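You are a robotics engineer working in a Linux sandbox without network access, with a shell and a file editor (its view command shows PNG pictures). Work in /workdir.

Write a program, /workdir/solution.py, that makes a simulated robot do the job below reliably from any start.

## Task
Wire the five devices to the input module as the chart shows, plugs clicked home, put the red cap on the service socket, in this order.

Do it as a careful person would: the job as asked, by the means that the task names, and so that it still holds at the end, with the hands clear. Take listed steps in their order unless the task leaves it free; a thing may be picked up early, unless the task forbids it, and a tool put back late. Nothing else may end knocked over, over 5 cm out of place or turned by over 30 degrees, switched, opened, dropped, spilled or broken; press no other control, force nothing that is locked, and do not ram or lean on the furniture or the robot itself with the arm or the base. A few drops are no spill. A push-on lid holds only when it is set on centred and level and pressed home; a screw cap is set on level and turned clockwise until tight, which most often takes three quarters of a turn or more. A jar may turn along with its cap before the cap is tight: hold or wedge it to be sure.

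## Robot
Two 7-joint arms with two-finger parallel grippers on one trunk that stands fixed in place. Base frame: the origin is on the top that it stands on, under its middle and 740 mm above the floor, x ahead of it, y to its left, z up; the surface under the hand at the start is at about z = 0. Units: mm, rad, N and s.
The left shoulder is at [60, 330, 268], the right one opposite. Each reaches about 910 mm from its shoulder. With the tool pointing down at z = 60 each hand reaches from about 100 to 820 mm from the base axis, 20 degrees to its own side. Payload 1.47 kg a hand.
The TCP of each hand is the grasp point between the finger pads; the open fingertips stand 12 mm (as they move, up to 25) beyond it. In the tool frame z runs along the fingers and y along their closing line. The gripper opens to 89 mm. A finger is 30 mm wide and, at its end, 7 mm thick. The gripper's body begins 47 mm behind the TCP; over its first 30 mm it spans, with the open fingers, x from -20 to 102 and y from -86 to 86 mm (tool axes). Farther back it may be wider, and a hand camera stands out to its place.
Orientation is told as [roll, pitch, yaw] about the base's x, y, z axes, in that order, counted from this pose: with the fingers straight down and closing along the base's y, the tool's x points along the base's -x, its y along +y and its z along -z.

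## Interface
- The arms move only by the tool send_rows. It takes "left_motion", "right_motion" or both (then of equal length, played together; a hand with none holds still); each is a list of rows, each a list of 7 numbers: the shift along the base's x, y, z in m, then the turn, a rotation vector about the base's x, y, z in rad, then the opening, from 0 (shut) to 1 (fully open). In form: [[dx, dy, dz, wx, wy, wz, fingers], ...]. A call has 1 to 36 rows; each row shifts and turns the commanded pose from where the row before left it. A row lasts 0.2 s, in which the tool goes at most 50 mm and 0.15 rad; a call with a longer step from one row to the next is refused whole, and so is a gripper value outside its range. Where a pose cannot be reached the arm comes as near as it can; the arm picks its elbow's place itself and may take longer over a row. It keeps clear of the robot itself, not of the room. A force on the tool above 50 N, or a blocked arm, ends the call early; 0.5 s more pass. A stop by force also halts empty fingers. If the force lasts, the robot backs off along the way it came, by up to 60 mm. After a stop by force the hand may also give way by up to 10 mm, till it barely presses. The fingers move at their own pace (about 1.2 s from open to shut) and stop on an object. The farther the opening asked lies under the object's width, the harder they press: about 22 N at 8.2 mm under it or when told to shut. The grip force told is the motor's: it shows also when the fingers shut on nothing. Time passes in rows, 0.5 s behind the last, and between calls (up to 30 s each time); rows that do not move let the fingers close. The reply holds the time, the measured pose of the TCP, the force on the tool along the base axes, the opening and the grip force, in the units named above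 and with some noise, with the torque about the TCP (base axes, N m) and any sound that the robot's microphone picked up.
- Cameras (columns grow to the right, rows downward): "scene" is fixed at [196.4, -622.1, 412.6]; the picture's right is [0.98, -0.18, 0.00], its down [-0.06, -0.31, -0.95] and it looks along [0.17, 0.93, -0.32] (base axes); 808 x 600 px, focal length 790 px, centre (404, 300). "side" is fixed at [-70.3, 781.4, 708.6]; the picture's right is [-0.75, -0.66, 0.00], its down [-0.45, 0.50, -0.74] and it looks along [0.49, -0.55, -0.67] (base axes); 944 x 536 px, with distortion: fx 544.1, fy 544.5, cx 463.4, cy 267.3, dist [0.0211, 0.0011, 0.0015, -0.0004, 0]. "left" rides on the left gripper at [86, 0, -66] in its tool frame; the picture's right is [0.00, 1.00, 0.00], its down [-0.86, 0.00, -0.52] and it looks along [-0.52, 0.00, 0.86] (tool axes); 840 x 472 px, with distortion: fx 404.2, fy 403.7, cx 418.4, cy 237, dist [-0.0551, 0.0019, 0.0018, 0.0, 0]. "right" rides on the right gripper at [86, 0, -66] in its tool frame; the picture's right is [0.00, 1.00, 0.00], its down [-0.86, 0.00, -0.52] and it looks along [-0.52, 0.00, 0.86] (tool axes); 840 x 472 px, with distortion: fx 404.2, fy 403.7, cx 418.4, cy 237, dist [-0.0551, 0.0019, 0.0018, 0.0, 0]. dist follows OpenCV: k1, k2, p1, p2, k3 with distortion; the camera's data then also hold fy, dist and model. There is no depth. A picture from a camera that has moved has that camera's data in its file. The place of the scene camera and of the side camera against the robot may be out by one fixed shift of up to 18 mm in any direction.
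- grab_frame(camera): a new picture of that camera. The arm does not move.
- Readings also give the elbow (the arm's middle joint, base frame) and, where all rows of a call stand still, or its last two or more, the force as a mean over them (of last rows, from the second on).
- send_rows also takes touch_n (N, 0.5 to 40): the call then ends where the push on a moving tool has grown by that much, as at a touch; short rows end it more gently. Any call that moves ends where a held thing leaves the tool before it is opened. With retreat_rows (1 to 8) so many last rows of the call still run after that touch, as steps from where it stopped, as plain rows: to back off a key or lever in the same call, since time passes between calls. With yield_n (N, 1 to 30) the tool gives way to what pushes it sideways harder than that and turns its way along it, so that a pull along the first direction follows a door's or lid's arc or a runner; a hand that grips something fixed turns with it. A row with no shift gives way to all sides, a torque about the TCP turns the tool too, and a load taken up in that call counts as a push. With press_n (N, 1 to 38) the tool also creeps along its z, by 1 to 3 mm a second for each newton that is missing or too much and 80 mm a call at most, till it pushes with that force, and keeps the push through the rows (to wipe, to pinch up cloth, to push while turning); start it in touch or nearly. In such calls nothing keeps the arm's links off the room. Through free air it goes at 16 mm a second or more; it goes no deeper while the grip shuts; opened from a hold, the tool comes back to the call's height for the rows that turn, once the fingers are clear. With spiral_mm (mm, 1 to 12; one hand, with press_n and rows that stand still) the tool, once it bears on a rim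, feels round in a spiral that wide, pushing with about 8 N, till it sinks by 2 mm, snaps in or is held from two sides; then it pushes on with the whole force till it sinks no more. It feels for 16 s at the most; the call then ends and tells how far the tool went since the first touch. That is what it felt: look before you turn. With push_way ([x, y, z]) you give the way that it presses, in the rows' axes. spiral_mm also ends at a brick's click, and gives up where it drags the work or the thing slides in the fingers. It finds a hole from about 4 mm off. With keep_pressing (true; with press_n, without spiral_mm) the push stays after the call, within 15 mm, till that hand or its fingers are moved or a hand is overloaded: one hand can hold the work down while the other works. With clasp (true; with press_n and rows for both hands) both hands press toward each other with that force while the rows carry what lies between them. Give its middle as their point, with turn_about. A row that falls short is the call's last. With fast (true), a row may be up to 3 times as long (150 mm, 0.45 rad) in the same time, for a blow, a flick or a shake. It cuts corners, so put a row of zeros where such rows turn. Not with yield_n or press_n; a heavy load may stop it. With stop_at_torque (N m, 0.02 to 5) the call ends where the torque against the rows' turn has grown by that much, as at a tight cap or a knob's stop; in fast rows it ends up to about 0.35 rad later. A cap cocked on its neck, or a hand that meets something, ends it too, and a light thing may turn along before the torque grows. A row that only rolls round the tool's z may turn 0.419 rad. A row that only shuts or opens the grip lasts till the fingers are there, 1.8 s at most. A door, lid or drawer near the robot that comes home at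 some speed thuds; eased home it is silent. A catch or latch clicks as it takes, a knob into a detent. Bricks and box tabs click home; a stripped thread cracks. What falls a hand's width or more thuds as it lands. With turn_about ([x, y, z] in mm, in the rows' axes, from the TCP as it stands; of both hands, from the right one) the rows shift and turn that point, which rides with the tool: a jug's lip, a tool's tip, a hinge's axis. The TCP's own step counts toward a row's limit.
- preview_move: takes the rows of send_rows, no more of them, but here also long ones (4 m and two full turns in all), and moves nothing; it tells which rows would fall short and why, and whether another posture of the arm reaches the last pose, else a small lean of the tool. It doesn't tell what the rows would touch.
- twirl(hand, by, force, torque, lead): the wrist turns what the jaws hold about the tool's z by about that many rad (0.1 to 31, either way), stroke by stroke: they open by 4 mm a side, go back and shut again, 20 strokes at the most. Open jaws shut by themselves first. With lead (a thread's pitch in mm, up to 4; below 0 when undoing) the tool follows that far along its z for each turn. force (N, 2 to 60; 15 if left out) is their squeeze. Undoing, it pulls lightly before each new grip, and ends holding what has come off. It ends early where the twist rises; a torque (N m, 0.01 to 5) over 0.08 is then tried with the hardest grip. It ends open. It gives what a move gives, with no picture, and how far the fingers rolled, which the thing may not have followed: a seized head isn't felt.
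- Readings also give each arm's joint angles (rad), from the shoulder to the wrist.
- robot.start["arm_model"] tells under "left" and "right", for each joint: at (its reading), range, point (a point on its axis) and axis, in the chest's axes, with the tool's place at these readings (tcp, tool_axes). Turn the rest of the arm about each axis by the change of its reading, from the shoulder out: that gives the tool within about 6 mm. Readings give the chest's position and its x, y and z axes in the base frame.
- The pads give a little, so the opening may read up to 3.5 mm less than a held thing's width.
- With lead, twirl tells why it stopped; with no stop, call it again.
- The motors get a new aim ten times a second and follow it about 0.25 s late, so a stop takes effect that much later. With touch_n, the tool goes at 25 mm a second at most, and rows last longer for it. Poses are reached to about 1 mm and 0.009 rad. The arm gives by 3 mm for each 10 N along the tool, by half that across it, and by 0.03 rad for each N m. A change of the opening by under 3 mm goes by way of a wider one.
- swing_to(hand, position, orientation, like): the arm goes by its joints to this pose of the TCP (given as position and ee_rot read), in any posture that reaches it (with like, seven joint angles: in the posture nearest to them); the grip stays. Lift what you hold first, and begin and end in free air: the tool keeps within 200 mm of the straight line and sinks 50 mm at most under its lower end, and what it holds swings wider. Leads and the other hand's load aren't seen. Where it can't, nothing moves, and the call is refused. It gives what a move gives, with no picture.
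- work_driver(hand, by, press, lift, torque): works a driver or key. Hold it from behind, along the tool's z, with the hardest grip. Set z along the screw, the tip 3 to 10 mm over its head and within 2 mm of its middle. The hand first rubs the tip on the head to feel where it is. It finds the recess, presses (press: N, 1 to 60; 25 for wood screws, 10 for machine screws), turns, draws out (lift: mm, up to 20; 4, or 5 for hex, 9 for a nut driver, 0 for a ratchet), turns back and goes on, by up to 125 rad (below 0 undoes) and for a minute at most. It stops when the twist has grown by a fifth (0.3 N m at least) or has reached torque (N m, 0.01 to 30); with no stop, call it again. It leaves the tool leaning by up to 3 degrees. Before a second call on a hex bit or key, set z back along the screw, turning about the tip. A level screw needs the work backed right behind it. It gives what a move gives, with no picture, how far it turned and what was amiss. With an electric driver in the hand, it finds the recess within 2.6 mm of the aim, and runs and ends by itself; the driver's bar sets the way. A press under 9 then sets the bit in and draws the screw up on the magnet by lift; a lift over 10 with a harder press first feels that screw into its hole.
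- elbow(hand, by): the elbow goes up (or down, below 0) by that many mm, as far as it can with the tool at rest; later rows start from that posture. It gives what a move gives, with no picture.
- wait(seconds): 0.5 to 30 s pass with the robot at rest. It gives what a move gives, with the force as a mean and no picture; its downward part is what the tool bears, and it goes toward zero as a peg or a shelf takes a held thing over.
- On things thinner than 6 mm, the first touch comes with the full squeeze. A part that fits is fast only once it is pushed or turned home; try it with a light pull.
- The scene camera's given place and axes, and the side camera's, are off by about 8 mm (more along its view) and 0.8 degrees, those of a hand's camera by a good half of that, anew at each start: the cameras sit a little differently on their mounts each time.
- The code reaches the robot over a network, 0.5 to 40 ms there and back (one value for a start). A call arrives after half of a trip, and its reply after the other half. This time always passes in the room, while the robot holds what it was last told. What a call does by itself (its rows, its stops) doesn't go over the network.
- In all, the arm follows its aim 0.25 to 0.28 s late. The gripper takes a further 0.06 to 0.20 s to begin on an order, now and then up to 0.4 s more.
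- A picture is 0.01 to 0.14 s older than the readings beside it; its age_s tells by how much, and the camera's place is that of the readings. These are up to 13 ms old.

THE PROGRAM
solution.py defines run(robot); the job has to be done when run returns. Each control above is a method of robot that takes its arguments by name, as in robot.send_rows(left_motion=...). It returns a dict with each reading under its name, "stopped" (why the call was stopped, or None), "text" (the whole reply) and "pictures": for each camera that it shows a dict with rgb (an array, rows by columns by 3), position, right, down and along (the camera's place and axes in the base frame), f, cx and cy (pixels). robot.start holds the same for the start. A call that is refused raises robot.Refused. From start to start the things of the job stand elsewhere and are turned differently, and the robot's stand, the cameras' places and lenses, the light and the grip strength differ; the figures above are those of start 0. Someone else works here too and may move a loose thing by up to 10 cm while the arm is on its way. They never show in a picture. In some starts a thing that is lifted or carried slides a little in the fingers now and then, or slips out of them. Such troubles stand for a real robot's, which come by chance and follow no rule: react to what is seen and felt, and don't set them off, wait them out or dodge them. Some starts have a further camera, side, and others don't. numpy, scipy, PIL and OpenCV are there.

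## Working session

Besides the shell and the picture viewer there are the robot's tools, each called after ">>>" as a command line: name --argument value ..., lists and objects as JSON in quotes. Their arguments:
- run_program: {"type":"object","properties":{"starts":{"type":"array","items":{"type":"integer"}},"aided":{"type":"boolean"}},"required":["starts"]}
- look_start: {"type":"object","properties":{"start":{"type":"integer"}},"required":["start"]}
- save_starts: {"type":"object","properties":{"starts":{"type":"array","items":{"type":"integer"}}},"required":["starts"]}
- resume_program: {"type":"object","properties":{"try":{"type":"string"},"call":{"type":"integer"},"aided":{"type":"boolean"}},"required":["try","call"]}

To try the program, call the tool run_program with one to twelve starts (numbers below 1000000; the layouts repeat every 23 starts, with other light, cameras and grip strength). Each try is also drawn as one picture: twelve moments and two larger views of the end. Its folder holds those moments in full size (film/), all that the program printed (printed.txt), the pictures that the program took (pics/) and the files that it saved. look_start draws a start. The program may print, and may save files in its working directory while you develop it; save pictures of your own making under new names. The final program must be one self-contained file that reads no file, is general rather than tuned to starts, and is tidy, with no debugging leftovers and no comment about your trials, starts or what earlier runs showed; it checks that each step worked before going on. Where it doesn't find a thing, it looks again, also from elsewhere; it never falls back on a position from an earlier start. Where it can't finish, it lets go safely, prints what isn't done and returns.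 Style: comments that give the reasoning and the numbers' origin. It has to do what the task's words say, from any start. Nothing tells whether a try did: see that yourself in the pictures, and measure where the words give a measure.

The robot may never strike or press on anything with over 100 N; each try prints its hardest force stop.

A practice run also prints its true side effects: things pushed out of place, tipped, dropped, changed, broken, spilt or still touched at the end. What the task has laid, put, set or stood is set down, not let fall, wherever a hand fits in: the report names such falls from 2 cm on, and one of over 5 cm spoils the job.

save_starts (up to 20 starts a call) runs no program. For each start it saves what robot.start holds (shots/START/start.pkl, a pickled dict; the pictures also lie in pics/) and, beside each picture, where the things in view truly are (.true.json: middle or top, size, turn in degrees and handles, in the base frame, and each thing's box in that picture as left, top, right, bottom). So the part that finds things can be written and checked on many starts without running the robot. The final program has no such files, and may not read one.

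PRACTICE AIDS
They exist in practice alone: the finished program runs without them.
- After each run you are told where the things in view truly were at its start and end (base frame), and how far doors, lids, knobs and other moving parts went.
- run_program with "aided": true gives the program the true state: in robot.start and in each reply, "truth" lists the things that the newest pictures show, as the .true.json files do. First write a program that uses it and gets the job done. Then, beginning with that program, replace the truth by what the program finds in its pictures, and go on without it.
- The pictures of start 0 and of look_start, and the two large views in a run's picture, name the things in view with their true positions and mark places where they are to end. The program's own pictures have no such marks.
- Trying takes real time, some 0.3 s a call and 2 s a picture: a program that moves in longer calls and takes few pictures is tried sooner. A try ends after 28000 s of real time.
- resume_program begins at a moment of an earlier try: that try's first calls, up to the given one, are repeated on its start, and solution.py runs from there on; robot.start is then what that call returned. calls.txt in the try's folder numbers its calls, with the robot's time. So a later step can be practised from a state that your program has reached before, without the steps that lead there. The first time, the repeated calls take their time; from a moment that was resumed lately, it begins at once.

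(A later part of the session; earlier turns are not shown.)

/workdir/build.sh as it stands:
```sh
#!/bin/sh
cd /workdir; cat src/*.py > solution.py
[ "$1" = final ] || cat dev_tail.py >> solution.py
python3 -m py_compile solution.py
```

```bash
cd /workdir && for s in 22 20; do cat runs/022_start$s/sum.txt; grep -A14 PRESS runs/022_start$s/detail.txt | grep -v -e '^   loose' -e '^>> look_over' -e '^>> bring' -e 'pic ' | cut -c1-220| head -50; done; cat src/60_grasp.py
```

```text
stock 10 [('pur', -35, {'ora': 138})] (-45,-330,8 h0 p90 s0.91)
65s #17 ri blue PORTE (-105,-335,8 h5 p-1 s0.99)  
114s #23 ri orange VOYANT (-65,-80,8 h0 p-2 s0.98)  
150s #27 li yellow X1 (-73,219,8 h26 p-2 s0.98)  
187s #31 li purple CAPTEUR (-101,52,8 h9 p-1 s0.98)  
233s #35 li yellow RIDEAU (-111,296,8 h43 p-2 s0.97)  
266s #39 PRESS RIDEAU (-17,291,46 h0 p0 s0.70)
   cost 6.0 gap 25.0 (-5,0,19 h-180 p24 s0.00)
288s #42 PRESS PORTE (-18,-350,46 h1 p0 s0.73)
   cost 8.5 gap 25.0 (-6,-0,18 h-180 p10 s0.00)
313s #45 PRESS CAPTEUR (-17,200,46 h-0 p0 s0.83)
   cost 5.7 gap 25.0 (-6,0,18 h180 p10 s0.00)
Not done: the orange plug in X2, the purple plug in X3, the black plug in X4, the blue plug in X5, the black plug in CAMERA, the cap on the service socket.
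>> press_again 266s #39 PRESS RIDEAU (-17,291,46 h0 p0 s0.70)
>> pick    cost 6.0 gap 25.0 (-5,0,19 h-180 p24 s0.00)
   l 271.0 [-34.4 289.4 115.5] e [-4.7 -1.4  2.1] f [ 0.  -0.5 -0.1] o 24.9  
   l 273.7 [-28.7 291.7  78.8] e [0.7 1.  0.4] f [-0.3 -0.8 -0.5] o 24.9 {'touch_n': 4} 
   l 276.2 [-29.9 290.7  61.2] e [-0.5  0.1 -0.2] f [ 0.8  0.1 -0.4] o 24.9 {'touch_n': 4} 
   l 277.3 [-30.  289.8  61. ] e  f [-0.6 -3.   0.7] o 15.6  
   l 280.2 [-27.9 289.6  60.2] e  f [-18.5   0.6   6.4] o 15.6 {'press_n': 20} 
   l 281.7 [-27.9 289.7  60.3] e  f [-0.3  0.3 -0.6] o 25.6  
   l 283.1 [-45.  290.9 123.3] e [6.7 1.2 0.8] f [-0.2 -0.1  0. ] o 25.6  
   l 285.0 [-96.8 282.7 329.8] e [2.9 3.1 0.3] f [-0.6 -0.6 -0.7] o 25.6  
   posture right ('inward',) 145.9 [0.95, -1.0, -0.64, 2.3, -0.53, 1.71, -2.66]
   r 286.9 [ -73.2 -386.2  175.9] e [ 1.8 -1.2  0.9] f [ 0.4  0.2 -0.2] o 88.6  
--
>> press_again 288s #42 PRESS PORTE (-18,-350,46 h1 p0 s0.73)
>> pick    cost 8.5 gap 25.0 (-6,-0,18 h-180 p10 s0.00)
   r 295.1 [ -28.9 -350.1  115.3] e [-2.3  0.1  0.6] f [ 0.5  0.3 -0.2] o 25.3  
   r 297.5 [ -25.2 -347.9   77.5] e [ 1.4  2.2 -2.2] f [ 0.3 -0.1  0.8] o 25.3 {'touch_n': 4} 
   r 300.1 [ -26.1 -351.2   63.3] e [ 0.5 -1.1  0.6] f [ 0.3 -0.4 -0.2] o 25.3 {'touch_n': 4} 
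   r 301.2 [ -26.3 -350.    63.2] e  f [0.3 2.3 0.6] o 15.6  
   r 304.1 [ -24.4 -349.9   61.3] e  f [-18.4   2.4   7.3] o 15.6 {'press_n': 20} 
   r 305.6 [ -24.6 -349.9   61.3] e  f [0.2 0.2 0.7] o 26.1  
   r 306.9 [ -30.  -352.8  128.2] e [10.1 -2.9  2.3] f [ 0.8  0.5 -0.4] o 26.1  
   r 309.9 [ -99.7 -476.   332.2] e [-0.6  3.5  2.8] f [ 0.4 -0.1  0.1] o 26.1  
   posture left ('inward',) 285.0 [0.84, -0.96, -0.61, 2.31, -0.5, 1.67, -2.74]
   l 311.6 [-77.1 231.  175.6] e [-2.1 -4.   0.6] f [-0.1  0.6  1.1] o 88.6  
--
>> press_again 313s #45 PRESS CAPTEUR (-17,200,46 h-0 p0 s0.83)
>> pick    cost 5.7 gap 25.0 (-6,0,18 h180 p10 s0.00)
   l 318.7 [-27.  196.9 116.6] e [-1.4 -3.4  2.5] f [ 0.3  1.3 -0.8] o 25.0  
   l 321.3 [-25.3 201.2  80.2] e [0.4 1.2 1.1] f [-0.6  0.2 -1. ] o 25.0 {'touch_n': 4} 
   l 324.0 [-26.5 200.9  61.5] e [-0.8  0.8 -0.6] f [ 0.3 -0.4  0.6] o 25.0 {'touch_n': 4} 
   l 325.1 [-26.8 199.9  61.3] e  f [-1.5 -3.1  0.1] o 15.6  
   l 328.0 [-25.9 199.7  59.9] e  f [-19.7  -4.6   7.5] o 15.5 {'press_n': 20} 
   l 329.6 [-26.  199.7  59.9] e  f [ 0.3 -0.1 -0.6] o 25.0  
   l 330.9 [-30.8 200.  124.7] e [10.7  0.1  0.2] f [0.4 0.7 0.5] o 25.0  
>> check_wiring 
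   l 332.8 [-100.7  280.5  332.2] e [-1.   0.9  2.7] f [-0.5  0.4  0.3] o 25.0  
   posture left ('inward',) 332.8 [0.82, -0.95, -0.59, 2.31, -0.47, 1.67, -2.75]
   l 334.5 [-91.4 287.7 171.7] e [-1.4 -2.3 -3.3] f [-0.2 -0.4 -0.4] o 88.8  
stock 10 [('ora', 6, {'pur': 108})] (-131,-425,8 h0 p90 s0.91)
72s #17 li orange VOYANT (-87,-77,8 h-19 p-3 s0.99)  
106s #21 li black X4 (-61,-138,8 h1 p-1 s0.92)  ora114
137s #25 li orange X2 (-55,-1,7 h29 p-1 s0.98)  
171s #29 li purple X3 (-89,77,8 h24 p-2 s0.99)  
210s #33 lo yellow X1 (-107,202,7 h-13 p-1 s0.98)  
241s #37 lo yellow RIDEAU (-83,283,8 h32 p-1 s0.98)  
271s #41 PRESS RIDEAU (-18,291,47 h-1 p0 s0.72)
   cost 6.5 gap 25.0 (-10,0,20 h180 p17 s0.00)
301s #44 PRESS X3 (-18,0,46 h-0 p-4 s0.82)
   cost 1.8 gap 25.0 (-6,-0,18 h-180 p10 s0.00)
324s #47 PRESS X4 (-17,-50,45 h0 p-4 s0.65)
Not done: the purple plug in CAPTEUR, the blue plug in X5, the black plug in CAMERA, the blue plug in PORTE, the cap on the service socket.
>> press_again 271s #41 PRESS RIDEAU (-18,291,47 h-1 p0 s0.72)
>> pick    cost 6.5 gap 25.0 (-10,0,20 h180 p17 s0.00)
   l 276.5 [-35.1 290.8 115.7] e [-1.8 -0.2  0.8] f [-0.2 -0.4  0. ] o 25.3  
   l 279.0 [-32.8 291.1  78.6] e [ 0.   0.3 -1.3] f [-0.3  0.3 -0.8] o 25.3 {'touch_n': 4} 
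   l 281.3 [-33.8 290.   62.7] e [-1.  -0.8 -0.2] f [ 0.7 -0.3 -0.5] o 25.3 {'touch_n': 4} 
   l 282.7 [-33.7 290.4  63. ] e  f [ 0.2 -1.2 -0.5] o 15.2  
   l 285.6 [-32.6 290.1  61.8] e  f [-19.7  -1.7   7.7] o 15.2 {'press_n': 20} 
   l 287.4 [-32.6 290.1  61.7] e  f [-0.4  0.1  0.1] o 25.0  
   l 288.7 [-43.6 290.7 126.7] e [9.  0.2 1.5] f [ 0.4  1.1 -0.5] o 25.0  
   l 290.9 [-150.2  269.5  327.7] e [-0.3 -0.4 -2. ] f [ 0.  -0.5  0.4] o 25.0  
   posture left ('inward',) 297.3 [0.9, -0.98, -0.62, 2.31, -0.52, 1.7, -2.69]
   l 299.3 [-74.8  34.7 176. ] e [ 0.2 -0.3  1. ] f [ 0.5  0.4 -0.1] o 88.6  
--
>> press_again 301s #44 PRESS X3 (-18,0,46 h-0 p-4 s0.82)
>> pick    cost 1.8 gap 25.0 (-6,-0,18 h-180 p10 s0.00)
   l 306.8 [-26.1   2.1 115.9] e [-0.2  1.8  0.7] f [0.4 0.  0.1] o 24.7  
   l 309.3 [-26.    0.8  80.2] e [ 0.5  0.5 -0. ] f [-0.1  0.3  0.6] o 24.7 {'touch_n': 4} 
   l 311.8 [-26.7   0.1  63.1] e [-0.2 -0.2 -0.1] f [0.2 0.3 0.2] o 24.7 {'touch_n': 4} 
   l 313.0 [-26.8   0.4  63. ] e  f [0.2 0.2 0.7] o 15.5  
   l 315.9 [-25.5   0.2  61.5] e  f [-18.5   2.7   7.2] o 15.5 {'press_n': 20} 
   l 317.5 [-25.6   0.2  61.5] e  f [-0.1  0.3  0.7] o 24.6  
   l 318.9 [-31.6   0.9 128.7] e [7.5 0.7 2.4] f [-0.5  0.1  0.3] o 24.6  
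   l 321.1 [-101.5  128.   328.6] e [-1.8 -1.9 -1.1] f [ 0.6  0.6 -0.2] o 24.6  
   posture left ('inward',) 321.1 [0.87, -0.98, -0.61, 2.32, -0.5, 1.69, -2.7]
   l 323.0 [-71.9 -13.7 176.1] e [3.1 1.3 1.1] f [ 0.3 -0.3  0. ] o 88.9  
--
>> press_again 324s #47 PRESS X4 (-17,-50,45 h0 p-4 s0.65)
>> pick 
   l 331.5 [-22.  -48.3 114.2] e [ 1.1  1.5 -0.4] f [ 0.9  0.4 -0.3] o 25.2  
   l 334.0 [-24.  -49.1  81.5] e [-0.8  0.9  1.9] f [-0.1  0.   0.1] o 25.2 {'touch_n': 4} 
   l 336.7 [-23.1 -51.2  62.2] e [ 0.1 -1.2 -0.4] f [ 0.  -0.2 -0.1] o 25.2 {'touch_n': 4} 
   l 337.9 [-22.9 -50.4  61.9] e  f [0.  3.3 0.6] o 15.5  
   l 340.8 [-22.3 -50.4  60.8] e  f [-20.2   4.2   8.9] o 15.4 {'press_n': 20} 
   l 342.8 [-22.3 -50.4  60.8] e  f [-0.2 -0.5 -0.7] o 24.8  
   l 344.3 [-21.8 -52.8 127.9] e [ 9.4 -2.2  2.1] f [ 0.4 -0.4 -0.7] o 24.8  
>> check_wiring 
   l 346.5 [-100.   130.7  329.1] e [-0.3  0.8 -0.6] f [0.3 0.9 0.6] o 24.8  
   posture left ('inward',) 346.5 [0.85, -0.96, -0.61, 2.31, -0.49, 1.68, -2.72]
   l 348.2 [-90.5  71.9 175.1] e [-0.5  1.9  0.1] f [-0.3  0.1 -0.6] o 88.4  
# ---------------------------------------------------------------- grasps and the room they need

OPEN_GAP = 25.0  # 5 mm of play on either side of a plug
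HOVER = 52.0  # lifted by this, the fingertips are above all cables
NEAR_COVER = 70.0  # a lead that crosses farther behind a plug leaves it slack enough to pass over

# Boxes are pairs of their lowest and highest corner. These are the housings and their feet.
HOUSING_BOXES = np.array([((-ahead, y - half - aside, -50), (HOUSING_DEPTH, y + half + aside, height))
                          for y, half, top in HOUSINGS for ahead, aside, height in ((0, 0, top), FOOT_MARGIN)], float)
# In the tool's frame, as the side camera shows them: the gripper's body, its motor and its camera.
BODY_BOXES = np.array([((-25, -50, -130), (25, 50, -47)), ((-56, -25, -130), (-25, 25, -78)),
                       ((25, -35, -105), (102, 35, -64))], float)


def finger_boxes(gap):
    """The tips, the pads and two pairs of links in the tool's frame, each pair with what lies between."""
    tip = fingertip_reach(gap)
    return np.array([((-15, -gap / 2 - thick, tip - far), (15, gap / 2 + thick, tip - near))
                     for thick, near, far in ((7, 0, 12), (11, 12, 33), (24, 36, 55), (41, 60, 80))])


def box_points(xs, ys, zs, spacing):
    """Points that fill a box, its corners among them."""
    return box_corners(*(np.linspace(a, b, int(abs(b - a) / spacing) + 2) for a, b in (xs, ys, zs)))


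@functools.cache
def gripper_points(gap):
    return np.concatenate([box_points(*box.T, 9) for box in finger_boxes(gap)]
                          + [box_points(*box.T, 20) for box in BODY_BOXES])


def distances(points, boxes):
    """From each point to the nearest box; below zero inside one."""
    beyond = np.maximum(boxes[:, 0] - points[:, None], points[:, None] - boxes[:, 1])
    return (np.linalg.norm(np.maximum(beyond, 0), axis=2) + np.minimum(beyond.max(2), 0)).min(1)


def housing_room(pose, gap, lifts=(0, 25, HOVER)):
    """The least distance from the gripper, also when lifted by so much, to the housings."""
    points = np.concatenate([pose.tcp + lift * UP + gripper_points(gap) @ pose.axes.T for lift in lifts])
    return distances(points[points[:, 0] > -25], HOUSING_BOXES).min(initial=20)


def beads(plugs):
    """Middles and radii of balls that together fill these plugs."""
    places = np.arange(TAIL - 4, NOSE, 4)
    radii = np.interp(places, (TAIL - 4, TAIL, NECK, SHOULDER + 2, NUT_FRONT - 4, NUT_FRONT + 2),
                      (CABLE_R, TAIL_R, NECK_R, BODY_R, NUT_R, NOSE_R))
    return np.reshape([plug.at(places[:, None]) for plug in plugs], (-1, 3)), np.tile(radii, len(plugs))


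def plug_room(pose, gap, plugs, lifts=(0, 10, 20, 30, 40)):
    """The least distance from the gripper, also when lifted by so much, to these plugs."""
    middles, radii = beads(plugs)
    boxes = np.concatenate([finger_boxes(gap), BODY_BOXES])
    return min((distances((middles - pose.tcp - lift * UP) @ pose.axes, boxes) - radii).min(initial=20)
               for lift in lifts)


def tip_height(pose):
    return (pose.tcp + box_corners(*finger_boxes(2 * NUT_R)[0].T) @ pose.axes.T)[:, 2].min()


def holding(grip, place, roll=0):
    """The pose that brings a plug, held at grip in the tool's frame, to this place."""
    across = unit(np.cross(grip.axis, UP))
    in_tool = np.array([grip.axis, across, np.cross(grip.axis, across)])
    axes = turn(UP, place.heading) @ turn(LEFT, -place.pitch) @ turn(AHEAD, roll) @ in_tool
    return Pose(place.centre - axes @ grip.centre, axes)


def plugging_pose(grip, socket, wired):
    """(pose, roll, room) with the plug home. The hand rolls round the plug to pass a tall device."""
    others = [seated(other) for other in wired - {socket}]
    options = []
    for roll in (0, -15, -30, -38, 15, 30):
        pose = holding(grip, seated(socket), roll)
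        options.append((pose, roll, min(housing_room(pose, OPEN_GAP, (0, 25)), plug_room(pose, OPEN_GAP, others))))
        if options[-1][2] > 4:
            break
    return max(options, key=lambda option: option[2] - 0.02 * abs(option[1]))


@dataclass
class Grasp:
    pose: Pose
    gap: float
    cost: float
    grip: Plug = None  # the plug in the tool's frame
    pluggable: bool = False  # else the plug can only be laid down better
    pull: np.ndarray = None  # the shift that draws the plug clear


# Where along a plug the pads may take it, and the cost. The best is the front of the body, with
# the pads 8 mm short of the nut's front, so that they do not meet the housing.
GRASP_PLACES = {-6: 0, -10: 0.4, -3: 0.4, -14: 1.2, 8: 0.5, 18: 2}


def over_thing(point, tilt, heading, depth, floor=0):
    """The pose with the fingertips so far beyond this point, or as near to that as they stay above the floor."""
    pose = aim(*point, tilt, heading)
    pose = pose.moved((depth - fingertip_reach(2 * NUT_R)) * pose.axes[:, 2])
    return pose.moved(min(tip_height(pose) - floor, 0) / -pose.axes[2, 2] * pose.axes[:, 2])


def shoulder_tilts(point):
    """Tilted with its wrist ahead, the hand reaches what lies too near its own shoulder."""
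    return [-12, -25] if point[0] < -130 else []


def crowding(pose, gap, wired, loose):
    """The cost of fingers that meet a wired plug or a loose one."""
    return (14 * ramp(plug_room(pose, gap, [seated(socket) for socket in wired]), 4, -3)
            + 10 * ramp(plug_room(pose, gap, loose), 3, -3))


def plug_grasps(plug, lead, wired, loose, views):
    """Ways to take this plug from among the other things. The views, if any, show the cables."""
    # A plug is drawn back before it is lifted if its nose is in a socket or under something.
    caught = plug.centre[2] > 25 or plug.at(NOSE)[0] > -8 or plug.hooked
    grasps, pull = [], caught * (2 * UP - 28 * plug.axis * (1, 1, 0))
    for flip, s, gap in itertools.product((0, 180), GRASP_PLACES, (OPEN_GAP, 20.0)):
        heading, pitch = (plug.heading + flip + 180) % 360 - 180, plug.pitch * (-1 if flip else 1)
        if abs(heading) > 115:
            continue
        # A tilt of 10 degrees to the plug keeps the gripper's back off the devices when plugging.
        for tilt in [pitch + 10, pitch + 3, pitch + 17, 24] + [10] * int(abs(pitch) > 10) + shoulder_tilts(plug.centre):
            pose = over_thing(plug.at(s), tilt, heading, 7.5)
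            if not -26 < tilt < 33 or housing_room(pose, gap) < 1.5:
                continue
            cost = (GRASP_PLACES[s] + 0.1 * abs(tilt - pitch - 10) + 0.7 * (gap < OPEN_GAP) + 2 * bool(flip)
                    + crowding(pose, gap, wired, loose) + cable_cost(pose, gap, views, lead, wired))
            grasps.append(Grasp(pose, gap, cost, pose.to_tool(plug), s < 0 < tilt - pitch < 25 and not flip, pull))
    return grasps


def cable_grasps(plug, lead, wired, loose, views):
    """Ways to draw a plug out backward, by its cable, from under or among other leads."""
    gap, others, grasps = 16.0, set(CHART) - {lead}, []
    cover = max((run for run in plug.covers.values() if run < NEAR_COVER), default=TAIL)
    length = max(cover + NOSE - TAIL + 8, 55)
    anchors = [seated(socket).at(TAIL - 25) for socket in CHART[lead] if socket in wired]
    for k in range(3, 22, 2):
        point, way = plug.cable[k], plug.cable[k + 2] - plug.cable[k - 2]
        heading = np.degrees(np.arctan2(way[1], way[0]))
        if point[2] > 24 or showing(views, lead, plug.cable[None, k - 2:k + 3]).mean() < 0.6:
            continue
        for tilt in [0, 12] + shoulder_tilts(point - length * AHEAD):
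            pose = over_thing(point, tilt, (heading + 90) % 180 - 90, 40)
            if housing_room(pose, gap) < 3 or (tilt < 0 and point[0] > -110):
                continue
            # The pads close on all that is between them, and they have to be behind the cover.
            cost = (0.1 * k + 0.06 * abs(tilt) + 6 * (k * TRACE_STEP < cover + 22) + crowding(pose, gap, wired, loose)
                    + cable_cost(pose, gap, views, lead, wired, between=25))
            for veer in (0, -30, 30, -60, 60):
                pull = length * pointing(heading + veer, 0)
                swept = point + np.linspace(0.3, 1, 12)[:, None, None] * pull + np.arange(6.0, 42, 3)[:, None] * UP
                ploughing = clutter(views, others, swept).max() + crowding(pose.moved(pull), gap, wired, loose) / 4
                slack = [CABLE_LENGTH - k * TRACE_STEP - np.linalg.norm(point + pull - anchor) for anchor in anchors]
                if pull[0] < 0 and min(slack, default=np.inf) > 60:
                    grasps.append(Grasp(pose, gap, cost + abs(veer) / 40 + 2 * ploughing, pull=pull))
    return grasps


def cable_cost(pose, gap, views, lead, wired, between=1.5):
    """About 3 for each other lead that the fingers would come down on, and so much for one between them."""
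    if not views:
        return 0
    others = set(CHART) - {lead}
    # A cable that is bent down near its socket pries the plug loose, so it counts over again.
    tender = others & {LEAD_OF[socket] for socket in wired if np.linalg.norm(seated(socket).at(TAIL) - pose.tcp) < 110}
    tip, half, cost = fingertip_reach(gap), gap / 2, 0
    for weight, across in ((3, (half, half + 10)), (3, (-half - 10, -half)), (between, (-half, half))):
        sole = pose.tcp + box_points((-16, 16), across, (tip, tip), 2)[::2] @ pose.axes.T
        columns = sole[:, None] + np.arange(1.0, 48, 3)[:, None] * UP
        for leads in filter(None, (others, tender)):
            # A cable along the whole finger covers 32 x 4.4 mm, which is 35 of these columns.
            cost += weight * min(clutter(views, leads, columns).max(1).sum() / 35, 1.5)
    return cost


def is_hooked(plug, lead, views):
    """Whether another cable passes over the plug's front, so that lifting it would hook that cable."""
    front = plug.at(np.arange(2.0, NOSE + 16, 2)[:, None])
    columns = front[:, None] + np.arange(3.0, 42, 3)[:, None] * UP
    aside = 11 * unit(np.cross(plug.axis, UP))  # clear of the plug's own nose, which is black
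    return all(clutter(views, set(CHART) - {lead}, columns + side * aside).max() > 0.6 for side in (-1, 1))


def laid_at(grip, place):
    """The place, with the plug's nose raised if else the hand would lean toward the devices."""
    pitch = max(np.degrees(np.arcsin(-grip.axis[2])), 0)
    return Plug(place.centre - SHOULDER * np.sin(np.radians(pitch)) * UP, pointing(place.heading, pitch))


def carrying_way(grip, start, place, roll=0):
    """Poses that take a held plug over the wired cables, which are up to 48 mm high, to a place."""
    lane = lambda x, y, heading: Plug(np.array([min(x, LANE_X), y, 57.0]), pointing(heading, place.pitch))
    here = start.from_tool(grip)
    way = [start.moved((57 - here.centre[2]) * UP)]
    if here.centre[0] > LANE_X - 20:
        way.append(holding(grip, lane(LANE_X, here.centre[1], (here.heading + place.heading) / 2)))
    return way + [holding(grip, lane(*place.centre[:2], place.heading), roll), holding(grip, place, roll)]


# ---------------------------------------------------------------- ways to move the cap

CAP_GAP = 2 * CAP_R + 12
# A tilted hand reaches past a housing or near its own shoulder, and turns a fallen cap. Beyond
# 32 degrees its camera would come down on the table.
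CAP_TILTS = (0, 12, -12, 25, -25, 32, -35, -45)
# Where the cap can wait: beyond the last device, so that no wired cable hangs over it.
CAP_SPOTS = box_corners((-20, -50, -80, -110), SOCKET_Y["PORTE"] - np.array([75, 90, 110]), (CAP_HEIGHT / 2,))


def meets_sign(pose):
    """Whether the wrist, which is about 90 mm thick, would touch the sign."""
    x, y, z = pose.tcp - WRIST_BEHIND * pose.axes[:, 2]
    return y < SIGN_FOOT[1] + 45 and x - SIGN_SLOPE * z > SIGN_FOOT[0] - 55


def cap_grasp(cap, tilt, heading=0):
    """The pads across the cap. Their tips stay 5 mm high: above cables here, above the module in the end.

    A tilted pad comes low at one corner only, so that side takes the cap; for one on its side, lower still.
    """
    low_side = np.sign(tilt) * aim(0, 0, 0, tilt, heading).axes[:, 0]
    return over_thing(cap.centre - 5 * low_side, tilt, heading, 20, 1.5 if tilt and on_its_side(cap) else 5)


def cap_grasps(cap):
    if on_its_side(cap):
        options = [(tilt, cap.heading + flip) for tilt in CAP_TILTS for flip in (-180, 0, 180)]
    else:
        options = [(tilt, heading) for tilt in CAP_TILTS if abs(tilt) < 30 for heading in range(-90, 91, 15)]
    return [cap_grasp(cap, tilt, heading) for tilt, heading in options if abs(heading) < 115]


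def holding_cap(grip, centre):
    """The pose that brings the cap, held at grip in the tool's frame, upright to this place."""
    axes = Rotation.align_vectors([UP], [TOOL_DOWN @ grip.axis])[0].as_matrix() @ TOOL_DOWN
    return Pose(centre - axes @ grip.centre, axes)


def resting_cap(grip, spot, axes):
    """The pose with these axes in which the held cap just touches the table at this spot."""
    rise = np.clip((axes @ grip.axis)[2], -1, 1)
    height = CAP_R * np.sqrt(1 - rise ** 2) + CAP_HEIGHT / 2 * abs(rise)
    return Pose(np.array([*spot[:2], height]) - axes @ grip.centre, axes)


def best_rest(grip, rests):
    """The best of these (cost, spot, tool axes) for the held cap. Leaning by up to 35 degrees, it comes to stand."""
    options = []
    for cost, spot, axes in rests:
        axis = axes @ grip.axis
        lean = np.degrees(np.arccos(np.clip(axis[2], -1, 1)))
        cost += np.interp(lean, (0, 20, 35, 45, 90, 125, 140), (0, 1, 4, 16, 13, 16, 40))
        # A cap on its side is best left where the hand has room to lean over its closed end.
        options.append((cost + 0.03 * (lean > 40) * (spot[0] - CAP_SPOTS[:, 0].mean()) * axis[0], spot, axes))
    return min(options, key=lambda option: option[0])


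def cap_way(start, end):
    """Poses that take the cap along the lane, just above the cables, to 25 mm over its place."""
    low = 85.0
    first, last = (max(low, pose.tcp[2] + 25) for pose in (start, end))
    lane = lambda pose, z: aim(LANE_X, pose.tcp[1], z)
    return [start.at_height(first), lane(start, first), lane(start, low), lane(end, low), lane(end, last),
            end.at_height(last), end.moved(25 * UP)]
```

```bash
cd /workdir && ./build.sh && tail -3 solution.py | cut -c1-120
```

```text
_wrap(Job, 'move_cap', lambda s, a, k, r: s.cap and note('   cap left', P(s.cap), _ang(s.hand.pose)))
_ctx(Job, 'look_at_cap')
_ctx(Job, 'press_again', lambda s, so, p, v: f"{s.hand.reply['clock']:.0f}s #{len(LOG)} PRESS {so} {P(p)}"); _ctx(Job, '
```

>>> run_program --starts '[29,33,32,41,27,44,23,24,25,26]' --aided true

```text
start 29: the program ran to its end; ended at 580 s after 329 calls; force stops 0; side effects: none; picture: runs/023_start29/film.png
truly, at the start (base frame, mm): yellow lead middle [238.0, 323.0, 3.0]; yellow plug middle [323.0, 415.0, 8.0], turned -64.0 degrees; yellow plug middle [362.0, 336.0, 8.0], turned -64.0 degrees; orange lead middle [219.0, 79.0, 4.0]; orange plug middle [343.0, 110.0, 8.0], turned -93.0 degrees; orange plug middle [327.0, 24.0, 8.0], turned -96.0 degrees; purple lead middle [257.0, 131.0, 3.0]; purple plug middle [378.0, 162.0, 8.0], turned -96.0 degrees; purple plug middle [369.0, 75.0, 8.0], turned -96.0 degrees; black lead middle [225.0, -88.0, 3.0]; black plug middle [338.0, -35.0, 8.0], turned -86.0 degrees; black plug middle [345.0, -122.0, 8.0], turned -86.0 degrees; blue lead middle [256.0, -295.0, 3.0]; blue plug middle [338.0, -200.0, 8.0], turned -61.0 degrees; blue plug middle [380.0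, -277.0, 8.0], turned -61.0 degrees; service socket middle [452.0, 100.0, 90.0], turned -90.0 degrees
truly, at the end (base frame, mm): yellow lead middle [305.0, 294.0, 24.0]; yellow plug middle [412.0, 391.0, 46.0], turned -90.0 degrees; yellow plug middle [412.0, 200.0, 44.0], turned -90.0 degrees; orange lead middle [312.0, 30.0, 27.0]; orange plug middle [412.0, 150.0, 46.0], turned -90.0 degrees; orange plug middle [412.0, -90.0, 45.0], turned -90.0 degrees; purple lead middle [307.0, 201.0, 24.0]; purple plug middle [412.0, 300.0, 46.0], turned -89.0 degrees; purple plug middle [412.0, 100.0, 46.0], turned -91.0 degrees; black lead middle [310.0, -60.0, 23.0]; black plug middle [412.0, 50.0, 46.0], turned -90.0 degrees; black plug middle [412.0, -170.0, 45.0], turned -90.0 degrees; blue lead middle [315.0, -126.0, 28.0]; blue plug middle [412.0, 0.0, 45.0], turned -90.0 degrees; blue plug middle [412.0, -250.0, 45.0], turned -90.0 degrees; service socket middle [452.0, 100.0, 90.0], turned -90.0 degrees
The plug in CAMERA is not quite home.
The plug in PORTE is not quite home.
All ten plugs are home and the cap is on.
cpu 141 MB 309 min 19

start 33: the program ran to its end; ended at 697 s after 392 calls; force stops 0; side effects: none; picture: runs/023_start33/film.png
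truly, at the start (base frame, mm): yellow lead middle [149.0, 148.0, 3.0]; yellow plug middle [260.0, 205.0, 8.0], turned -84.0 degrees; yellow plug middle [270.0, 117.0, 8.0], turned -84.0 degrees; orange lead middle [212.0, -56.0, 3.0]; orange plug middle [313.0, 17.0, 8.0], turned -75.0 degrees; orange plug middle [337.0, -67.0, 8.0], turned -76.0 degrees; purple lead middle [259.0, 162.0, 7.0]; purple plug middle [380.0, 188.0, 8.0], turned -101.0 degrees; purple plug middle [363.0, 101.0, 8.0], turned -101.0 degrees; black lead middle [229.0, -88.0, 4.0]; black plug middle [362.0, -125.0, 8.0], turned -119.0 degrees; black plug middle [284.0, -188.0, 8.0], turned -125.0 degrees; blue lead middle [260.0, -301.0, 3.0]; blue plug middle [375.0, -253.0, 8.0], turned -88.0 degrees; blue plug middle [379.0, -340.0, 8.0], turned -88.0 degrees; service socket middle [452.0, 0.0, 90.0], turned -90.0 degrees
truly, at the end (base frame, mm): yellow lead middle [305.0, 194.0, 24.0]; yellow plug middle [413.0, 290.0, 45.0], turned -90.0 degrees; yellow plug middle [412.0, 100.0, 46.0], turned -90.0 degrees; orange lead middle [314.0, -70.0, 23.0]; orange plug middle [412.0, 50.0, 45.0], turned -90.0 degrees; orange plug middle [412.0, -190.0, 45.0], turned -90.0 degrees; purple lead middle [307.0, 98.0, 26.0]; purple plug middle [413.0, 200.0, 45.0], turned -90.0 degrees; purple plug middle [412.0, 0.0, 45.0], turned -90.0 degrees; black lead middle [309.0, -159.0, 28.0]; black plug middle [412.0, -50.0, 46.0], turned -90.0 degrees; black plug middle [412.0, -270.0, 46.0], turned -91.0 degrees; blue lead middle [315.0, -225.0, 26.0]; blue plug middle [412.0, -100.0, 46.0], turned -90.0 degrees; blue plug middle [412.0, -350.0, 46.0], turned -91.0 degrees; service socket middle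 [452.0, 0.0, 90.0], turned -90.0 degrees
Setback: stopped in row 8 (right hand): the held thing left the tool; the commanded pose is now the measured o
Setback: stopped in row 8 (left hand): the held thing left the tool; the commanded pose is now the measured on
All ten plugs are home and the cap is on.
cpu 195 MB 307 min 21

start 32: the program ran to its end; ended at 593 s after 351 calls; force stops 0; side effects: none; picture: runs/023_start32/film.png
truly, at the start (base frame, mm): yellow lead middle [255.0, 398.0, 3.0]; yellow plug middle [376.0, 431.0, 8.0], turned -95.0 degrees; yellow plug middle [367.0, 343.0, 8.0], turned -95.0 degrees; orange lead middle [265.0, 79.0, 3.0]; orange plug middle [381.0, 125.0, 8.0], turned -89.0 degrees; orange plug middle [382.0, 37.0, 8.0], turned -89.0 degrees; purple lead middle [219.0, 241.0, 3.0]; purple plug middle [339.0, 275.0, 8.0], turned -95.0 degrees; purple plug middle [332.0, 187.0, 8.0], turned -95.0 degrees; black lead middle [183.0, -41.0, 3.0]; black plug middle [304.0, -10.0, 8.0], turned -96.0 degrees; black plug middle [294.0, -97.0, 8.0], turned -96.0 degrees; blue lead middle [262.0, -255.0, 3.0]; blue plug middle [379.0, -208.0, 8.0], turned -91.0 degrees; blue plug middle [377.0, -298.0, 8.0], turned -84.0 degrees; service socket middle [452.0, 100.0, 90.0], turned -90.0 degrees
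truly, at the end (base frame, mm): yellow lead middle [305.0, 294.0, 24.0]; yellow plug middle [413.0, 390.0, 45.0], turned -90.0 degrees; yellow plug middle [412.0, 200.0, 46.0], turned -91.0 degrees; orange lead middle [313.0, 30.0, 25.0]; orange plug middle [413.0, 150.0, 45.0], turned -90.0 degrees; orange plug middle [412.0, -90.0, 46.0], turned -90.0 degrees; purple lead middle [307.0, 201.0, 25.0]; purple plug middle [412.0, 300.0, 46.0], turned -90.0 degrees; purple plug middle [412.0, 100.0, 46.0], turned -91.0 degrees; black lead middle [310.0, -61.0, 23.0]; black plug middle [412.0, 50.0, 45.0], turned -89.0 degrees; black plug middle [412.0, -170.0, 45.0], turned -90.0 degrees; blue lead middle [314.0, -125.0, 29.0]; blue plug middle [412.0, 0.0, 46.0], turned -90.0 degrees; blue plug middle [412.0, -250.0, 45.0], turned -90.0 degrees; service socket middle [452.0, 100.0, 90.0], turned -90.0 degrees
All ten plugs are home and the cap is on.
cpu 137 MB 311 min 19

start 41: the program ran to its end; ended at 560 s after 316 calls; force stops 0; side effects: none; picture: runs/023_start41/film.png
truly, at the start (base frame, mm): yellow lead middle [166.0, 164.0, 3.0]; yellow plug middle [241.0, 264.0, 8.0], turned -58.0 degrees; yellow plug middle [288.0, 189.0, 8.0], turned -58.0 degrees; orange lead middle [212.0, -48.0, 3.0]; orange plug middle [319.0, 17.0, 8.0], turned -79.0 degrees; orange plug middle [335.0, -70.0, 8.0], turned -79.0 degrees; purple lead middle [182.0, 6.0, 4.0]; purple plug middle [296.0, 58.0, 8.0], turned -87.0 degrees; purple plug middle [301.0, -29.0, 8.0], turned -86.0 degrees; black lead middle [211.0, -148.0, 3.0]; black plug middle [331.0, -114.0, 8.0], turned -95.0 degrees; black plug middle [323.0, -202.0, 8.0], turned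 -95.0 degrees; blue lead middle [261.0, -312.0, 3.0]; blue plug middle [373.0, -257.0, 8.0], turned -84.0 degrees; blue plug middle [382.0, -344.0, 8.0], turned -84.0 degrees; service socket middle [452.0, 0.0, 90.0], turned -90.0 degrees
truly, at the end (base frame, mm): yellow lead middle [305.0, 194.0, 25.0]; yellow plug middle [412.0, 290.0, 46.0], turned -89.0 degrees; yellow plug middle [412.0, 100.0, 45.0], turned -90.0 degrees; orange lead middle [313.0, -70.0, 26.0]; orange plug middle [412.0, 50.0, 46.0], turned -90.0 degrees; orange plug middle [412.0, -190.0, 45.0], turned -89.0 degrees; purple lead middle [307.0, 99.0, 25.0]; purple plug middle [412.0, 200.0, 46.0], turned -90.0 degrees; purple plug middle [412.0, 0.0, 45.0], turned -90.0 degrees; black lead middle [310.0, -160.0, 24.0]; black plug middle [412.0, -50.0, 46.0], turned -89.0 degrees; black plug middle [412.0, -270.0, 46.0], turned -90.0 degrees; blue lead middle [314.0, -226.0, 30.0]; blue plug middle [412.0, -100.0, 46.0], turned -89.0 degrees; blue plug middle [412.0, -350.0, 46.0], turned -90.0 degrees; service socket middle [452.0, 0.0, 90.0], turned -90.0 degrees
Setback: stopped in row 8 (left hand): the held thing left the tool; the commanded pose is now the measured on
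All ten plugs are home and the cap is on.
cpu 128 MB 314 min 17

start 27: the program ran to its end; ended at 561 s after 316 calls; force stops 0; side effects: none; picture: runs/023_start27/film.png
truly, at the start (base frame, mm): yellow lead middle [259.0, 285.0, 3.0]; yellow plug middle [373.0, 335.0, 8.0], turned -87.0 degrees; yellow plug middle [378.0, 247.0, 8.0], turned -87.0 degrees; orange lead middle [225.0, -5.0, 4.0]; orange plug middle [346.0, 19.0, 8.0], turned -99.0 degrees; orange plug middle [334.0, -70.0, 8.0], turned -100.0 degrees; purple lead middle [254.0, 29.0, 3.0]; purple plug middle [371.0, 71.0, 8.0], turned -91.0 degrees; purple plug middle [371.0, -18.0, 8.0], turned -92.0 degrees; black lead middle [198.0, -119.0, 3.0]; black plug middle [323.0, -116.0, 8.0], turned -109.0 degrees; black plug middle [294.0, -199.0, 8.0], turned -109.0 degrees; blue lead middle [241.0, -307.0, 3.0]; blue plug middle [359.0, -268.0, 8.0], turned -92.0 degrees; blue plug middle [356.0, -356.0, 8.0], turned -92.0 degrees; service socket middle [452.0, 0.0, 90.0], turned -90.0 degrees
truly, at the end (base frame, mm): yellow lead middle [305.0, 194.0, 25.0]; yellow plug middle [412.0, 290.0, 46.0], turned -90.0 degrees; yellow plug middle [412.0, 100.0, 46.0], turned -90.0 degrees; orange lead middle [313.0, -69.0, 26.0]; orange plug middle [412.0, 50.0, 45.0], turned -90.0 degrees; orange plug middle [412.0, -190.0, 45.0], turned -90.0 degrees; purple lead middle [307.0, 101.0, 23.0]; purple plug middle [413.0, 200.0, 45.0], turned -90.0 degrees; purple plug middle [412.0, 0.0, 45.0], turned -90.0 degrees; black lead middle [310.0, -159.0, 24.0]; black plug middle [412.0, -50.0, 46.0], turned -90.0 degrees; black plug middle [412.0, -270.0, 45.0],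 turned -90.0 degrees; blue lead middle [316.0, -225.0, 25.0]; blue plug middle [412.0, -100.0, 45.0], turned -90.0 degrees; blue plug middle [412.0, -350.0, 45.0], turned -90.0 degrees; service socket middle [452.0, 0.0, 90.0], turned -90.0 degrees
All ten plugs are home and the cap is on.
cpu 136 MB 313 min 18

start 44: the program ran to its end; ended at 567 s after 308 calls; force stops 0; side effects: none; picture: runs/023_start44/film.png
truly, at the start (base frame, mm): yellow lead middle [238.0, 280.0, 3.0]; yellow plug middle [362.0, 295.0, 8.0], turned -104.0 degrees; yellow plug middle [340.0, 209.0, 8.0], turned -104.0 degrees; orange lead middle [249.0, -25.0, 3.0]; orange plug middle [366.0, 22.0, 8.0], turned -89.0 degrees; orange plug middle [366.0, -67.0, 8.0], turned -88.0 degrees; purple lead middle [248.0, -7.0, 4.0]; purple plug middle [355.0, 63.0, 8.0], turned -78.0 degrees; purple plug middle [369.0, -25.0, 8.0], turned -78.0 degrees; black lead middle [205.0, -166.0, 3.0]; black plug middle [323.0, -124.0, 8.0], turned -91.0 degrees; black plug middle [321.0, -212.0, 8.0], turned -91.0 degrees; blue lead middle [253.0, -380.0, 3.0]; blue plug middle [337.0, -289.0, 8.0], turned -63.0 degrees; blue plug middle [377.0, -367.0, 8.0], turned -63.0 degrees; service socket middle [452.0, 0.0, 90.0], turned -90.0 degrees
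truly, at the end (base frame, mm): yellow lead middle [305.0, 194.0, 23.0]; yellow plug middle [412.0, 290.0, 45.0], turned -90.0 degrees; yellow plug middle [412.0, 100.0, 45.0], turned -91.0 degrees; orange lead middle [313.0, -69.0, 25.0]; orange plug middle [412.0, 50.0, 45.0], turned -90.0 degrees; orange plug middle [412.0, -190.0, 45.0], turned -90.0 degrees; purple lead middle [306.0, 101.0, 27.0]; purple plug middle [412.0, 200.0, 45.0], turned -90.0 degrees; purple plug middle [412.0, 0.0, 46.0], turned -91.0 degrees; black lead middle [310.0, -160.0, 23.0]; black plug middle [412.0, -50.0, 45.0], turned -90.0 degrees; black plug middle [412.0, -270.0, 46.0], turned -90.0 degrees; blue lead middle [314.0, -226.0, 30.0]; blue plug middle [412.0, -100.0, 46.0], turned -89.0 degrees; blue plug middle [412.0, -350.0, 46.0], turned -90.0 degrees; service socket middle [452.0, 0.0, 90.0], turned -90.0 degrees
Setback: the plug does not go into X3.
All ten plugs are home and the cap is on.
cpu 126 MB 315 min 19

start 23: the program ran to its end; ended at 552 s after 304 calls; force stops 0; side effects: none; picture: runs/023_start23/film.png
truly, at the start (base frame, mm): yellow lead middle [182.0, 536.0, 3.0]; yellow plug middle [307.0, 546.0, 8.0], turned -106.0 degrees; yellow plug middle [282.0, 461.0, 8.0], turned -106.0 degrees; orange lead middle [260.0, 314.0, 4.0]; orange plug middle [380.0, 350.0, 8.0], turned -89.0 degrees; orange plug middle [373.0, 271.0, 8.0], turned -93.0 degrees; purple lead middle [260.0, 340.0, 3.0]; purple plug middle [362.0, 401.0, 8.0], turned -80.0 degrees; purple plug middle [390.0, 316.0, 8.0], turned -85.0 degrees; black lead middle [155.0, 177.0, 3.0]; black plug middle [272.0, 221.0, 8.0], turned -90.0 degrees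; black plug middle [272.0, 134.0, 8.0], turned -90.0 degrees; blue lead middle [248.0, -7.0, 3.0]; blue plug middle [372.0, 5.0, 8.0], turned -105.0 degrees; blue plug middle [349.0, -80.0, 8.0], turned -105.0 degrees; service socket middle [452.0, 250.0, 90.0], turned -90.0 degrees
truly, at the end (base frame, mm): yellow lead middle [306.0, 444.0, 25.0]; yellow plug middle [412.0, 540.0, 46.0], turned -89.0 degrees; yellow plug middle [412.0, 350.0, 46.0], turned -90.0 degrees; orange lead middle [312.0, 181.0, 29.0]; orange plug middle [412.0, 300.0, 46.0], turned -90.0 degrees; orange plug middle [412.0, 60.0, 46.0], turned -91.0 degrees; purple lead middle [307.0, 350.0, 24.0]; purple plug middle [412.0, 450.0, 46.0], turned -90.0 degrees; purple plug middle [412.0, 250.0, 45.0], turned -90.0 degrees; black lead middle [310.0, 91.0, 23.0]; black plug middle [412.0, 200.0, 45.0], turned -90.0 degrees; black plug middle [412.0, -20.0, 45.0], turned -90.0 degrees; blue lead middle [315.0, 24.0, 27.0]; blue plug middle [413.0, 150.0, 45.0], turned -90.0 degrees; blue plug middle [412.0, -100.0, 45.0], turned -90.0 degrees; service socket middle [452.0, 250.0, 90.0], turned -90.0 degrees
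All ten plugs are home and the cap is on.
cpu 132 MB 309 min 18

start 24: the program ran to its end; ended at 512 s after 295 calls; force stops 0; side effects: none; picture: runs/023_start24/film.png
truly, at the start (base frame, mm): yellow lead middle [241.0, 303.0, 3.0]; yellow plug middle [337.0, 384.0, 8.0], turned -71.0 degrees; yellow plug middle [366.0, 301.0, 8.0], turned -71.0 degrees; orange lead middle [236.0, 200.0, 6.0]; orange plug middle [363.0, 212.0, 8.0], turned -98.0 degrees; orange plug middle [337.0, 139.0, 8.0], turned -107.0 degrees; purple lead middle [247.0, 193.0, 3.0]; purple plug middle [351.0, 253.0, 8.0], turned -81.0 degrees; purple plug middle [375.0, 167.0, 8.0], turned -86.0 degrees; black lead middle [201.0, 77.0, 3.0]; black plug middle [325.0, 59.0, 8.0], turned -117.0 degrees; black plug middle [283.0, -15.0, 8.0], turned -121.0 degrees; blue lead middle [242.0, -196.0, 3.0]; blue plug middle [358.0, -150.0, 8.0], turned -89.0 degrees; blue plug middle [360.0, -238.0, 8.0], turned -89.0 degrees; service socket middle [452.0, 100.0, 90.0], turned -90.0 degrees
truly, at the end (base frame, mm): yellow lead middle [306.0, 294.0, 25.0]; yellow plug middle [412.0, 390.0, 46.0], turned -90.0 degrees; yellow plug middle [412.0, 200.0, 46.0], turned -90.0 degrees; orange lead middle [312.0, 30.0, 29.0]; orange plug middle [412.0, 150.0, 46.0], turned -90.0 degrees; orange plug middle [412.0, -90.0, 46.0], turned -90.0 degrees; purple lead middle [307.0, 201.0, 24.0]; purple plug middle [412.0, 300.0, 46.0], turned -90.0 degrees; purple plug middle [412.0, 100.0, 45.0], turned -90.0 degrees; black lead middle [310.0, -61.0, 23.0]; black plug middle [412.0, 50.0, 46.0], turned -90.0 degrees; black plug middle [412.0, -170.0, 45.0],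 turned -90.0 degrees; blue lead middle [316.0, -127.0, 25.0]; blue plug middle [412.0, 0.0, 46.0], turned -89.0 degrees; blue plug middle [412.0, -250.0, 46.0], turned -89.0 degrees; service socket middle [452.0, 100.0, 90.0], turned -90.0 degrees
The plug in CAMERA is not quite home.
All ten plugs are home and the cap is on.
cpu 127 MB 315 min 16

start 25: the program ran to its end; ended at 562 s after 304 calls; force stops 0; side effects: none; picture: runs/023_start25/film.png
truly, at the start (base frame, mm): yellow lead middle [257.0, 429.0, 3.0]; yellow plug middle [382.0, 425.0, 8.0], turned -113.0 degrees; yellow plug middle [348.0, 344.0, 8.0], turned -113.0 degrees; orange lead middle [237.0, 157.0, 4.0]; orange plug middle [358.0, 193.0, 8.0], turned -89.0 degrees; orange plug middle [350.0, 111.0, 8.0], turned -96.0 degrees; purple lead middle [259.0, 191.0, 3.0]; purple plug middle [371.0, 240.0, 8.0], turned -95.0 degrees; purple plug middle [380.0, 150.0, 8.0], turned -86.0 degrees; black lead middle [177.0, -30.0, 3.0]; black plug middle [298.0, 1.0, 8.0], turned -96.0 degrees; black plug middle [289.0, -86.0, 8.0], turned -96.0 degrees; blue lead middle [185.0, -176.0, 3.0]; blue plug middle [309.0, -178.0, 8.0], turned -112.0 degrees; blue plug middle [277.0, -259.0, 8.0], turned -111.0 degrees; service socket middle [452.0, 100.0, 90.0], turned -90.0 degrees
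truly, at the end (base frame, mm): yellow lead middle [306.0, 295.0, 25.0]; yellow plug middle [412.0, 390.0, 46.0], turned -89.0 degrees; yellow plug middle [412.0, 200.0, 46.0], turned -90.0 degrees; orange lead middle [313.0, 30.0, 28.0]; orange plug middle [412.0, 150.0, 46.0], turned -90.0 degrees; orange plug middle [412.0, -90.0, 45.0], turned -90.0 degrees; purple lead middle [307.0, 201.0, 24.0]; purple plug middle [412.0, 300.0, 46.0], turned -90.0 degrees; purple plug middle [412.0, 100.0, 46.0], turned -91.0 degrees; black lead middle [310.0, -59.0, 24.0]; black plug middle [412.0, 50.0, 46.0], turned -90.0 degrees; black plug middle [412.0, -170.0, 46.0], turned -90.0 degrees; blue lead middle [316.0, -126.0, 27.0]; blue plug middle [412.0, 0.0, 45.0], turned -90.0 degrees; blue plug middle [412.0, -250.0, 46.0], turned -90.0 degrees; service socket middle [452.0, 100.0, 90.0], turned -90.0 degrees
All ten plugs are home and the cap is on.
cpu 141 MB 309 min 18

start 26: the program ran to its end; ended at 550 s after 310 calls; force stops 0; side effects: none; picture: runs/023_start26/film.png
truly, at the start (base frame, mm): yellow lead middle [253.0, 343.0, 3.0]; yellow plug middle [363.0, 402.0, 8.0], turned -83.0 degrees; yellow plug middle [374.0, 314.0, 8.0], turned -83.0 degrees; orange lead middle [251.0, 28.0, 3.0]; orange plug middle [342.0, 114.0, 8.0], turned -67.0 degrees; orange plug middle [376.0, 33.0, 8.0], turned -67.0 degrees; purple lead middle [229.0, 242.0, 3.0]; purple plug middle [352.0, 265.0, 8.0], turned -100.0 degrees; purple plug middle [336.0, 178.0, 8.0], turned -100.0 degrees; black lead middle [229.0, -83.0, 3.0]; black plug middle [338.0, -21.0, 8.0], turned -81.0 degrees; black plug middle [351.0, -108.0, 8.0],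 turned -81.0 degrees; blue lead middle [176.0, -126.0, 5.0]; blue plug middle [296.0, -161.0, 8.0], turned -128.0 degrees; blue plug middle [243.0, -231.0, 8.0], turned -127.0 degrees; service socket middle [452.0, 100.0, 90.0], turned -90.0 degrees
truly, at the end (base frame, mm): yellow lead middle [305.0, 293.0, 23.0]; yellow plug middle [413.0, 390.0, 45.0], turned -90.0 degrees; yellow plug middle [413.0, 200.0, 45.0], turned -90.0 degrees; orange lead middle [313.0, 30.0, 25.0]; orange plug middle [413.0, 150.0, 45.0], turned -90.0 degrees; orange plug middle [412.0, -90.0, 45.0], turned -90.0 degrees; purple lead middle [307.0, 200.0, 24.0]; purple plug middle [412.0, 300.0, 46.0], turned -90.0 degrees; purple plug middle [412.0, 100.0, 46.0], turned -90.0 degrees; black lead middle [310.0, -60.0, 24.0]; black plug middle [412.0, 50.0, 46.0], turned -91.0 degrees; black plug middle [412.0, -170.0, 46.0], turned -90.0 degrees; blue lead middle [315.0, -126.0, 29.0]; blue plug middle [412.0, 0.0, 46.0], turned -90.0 degrees; blue plug middle [412.0, -250.0, 45.0], turned -90.0 degrees; service socket middle [452.0, 100.0, 90.0], turned -90.0 degrees
All ten plugs are home and the cap is on.
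cpu 122 MB 310 min 16
```

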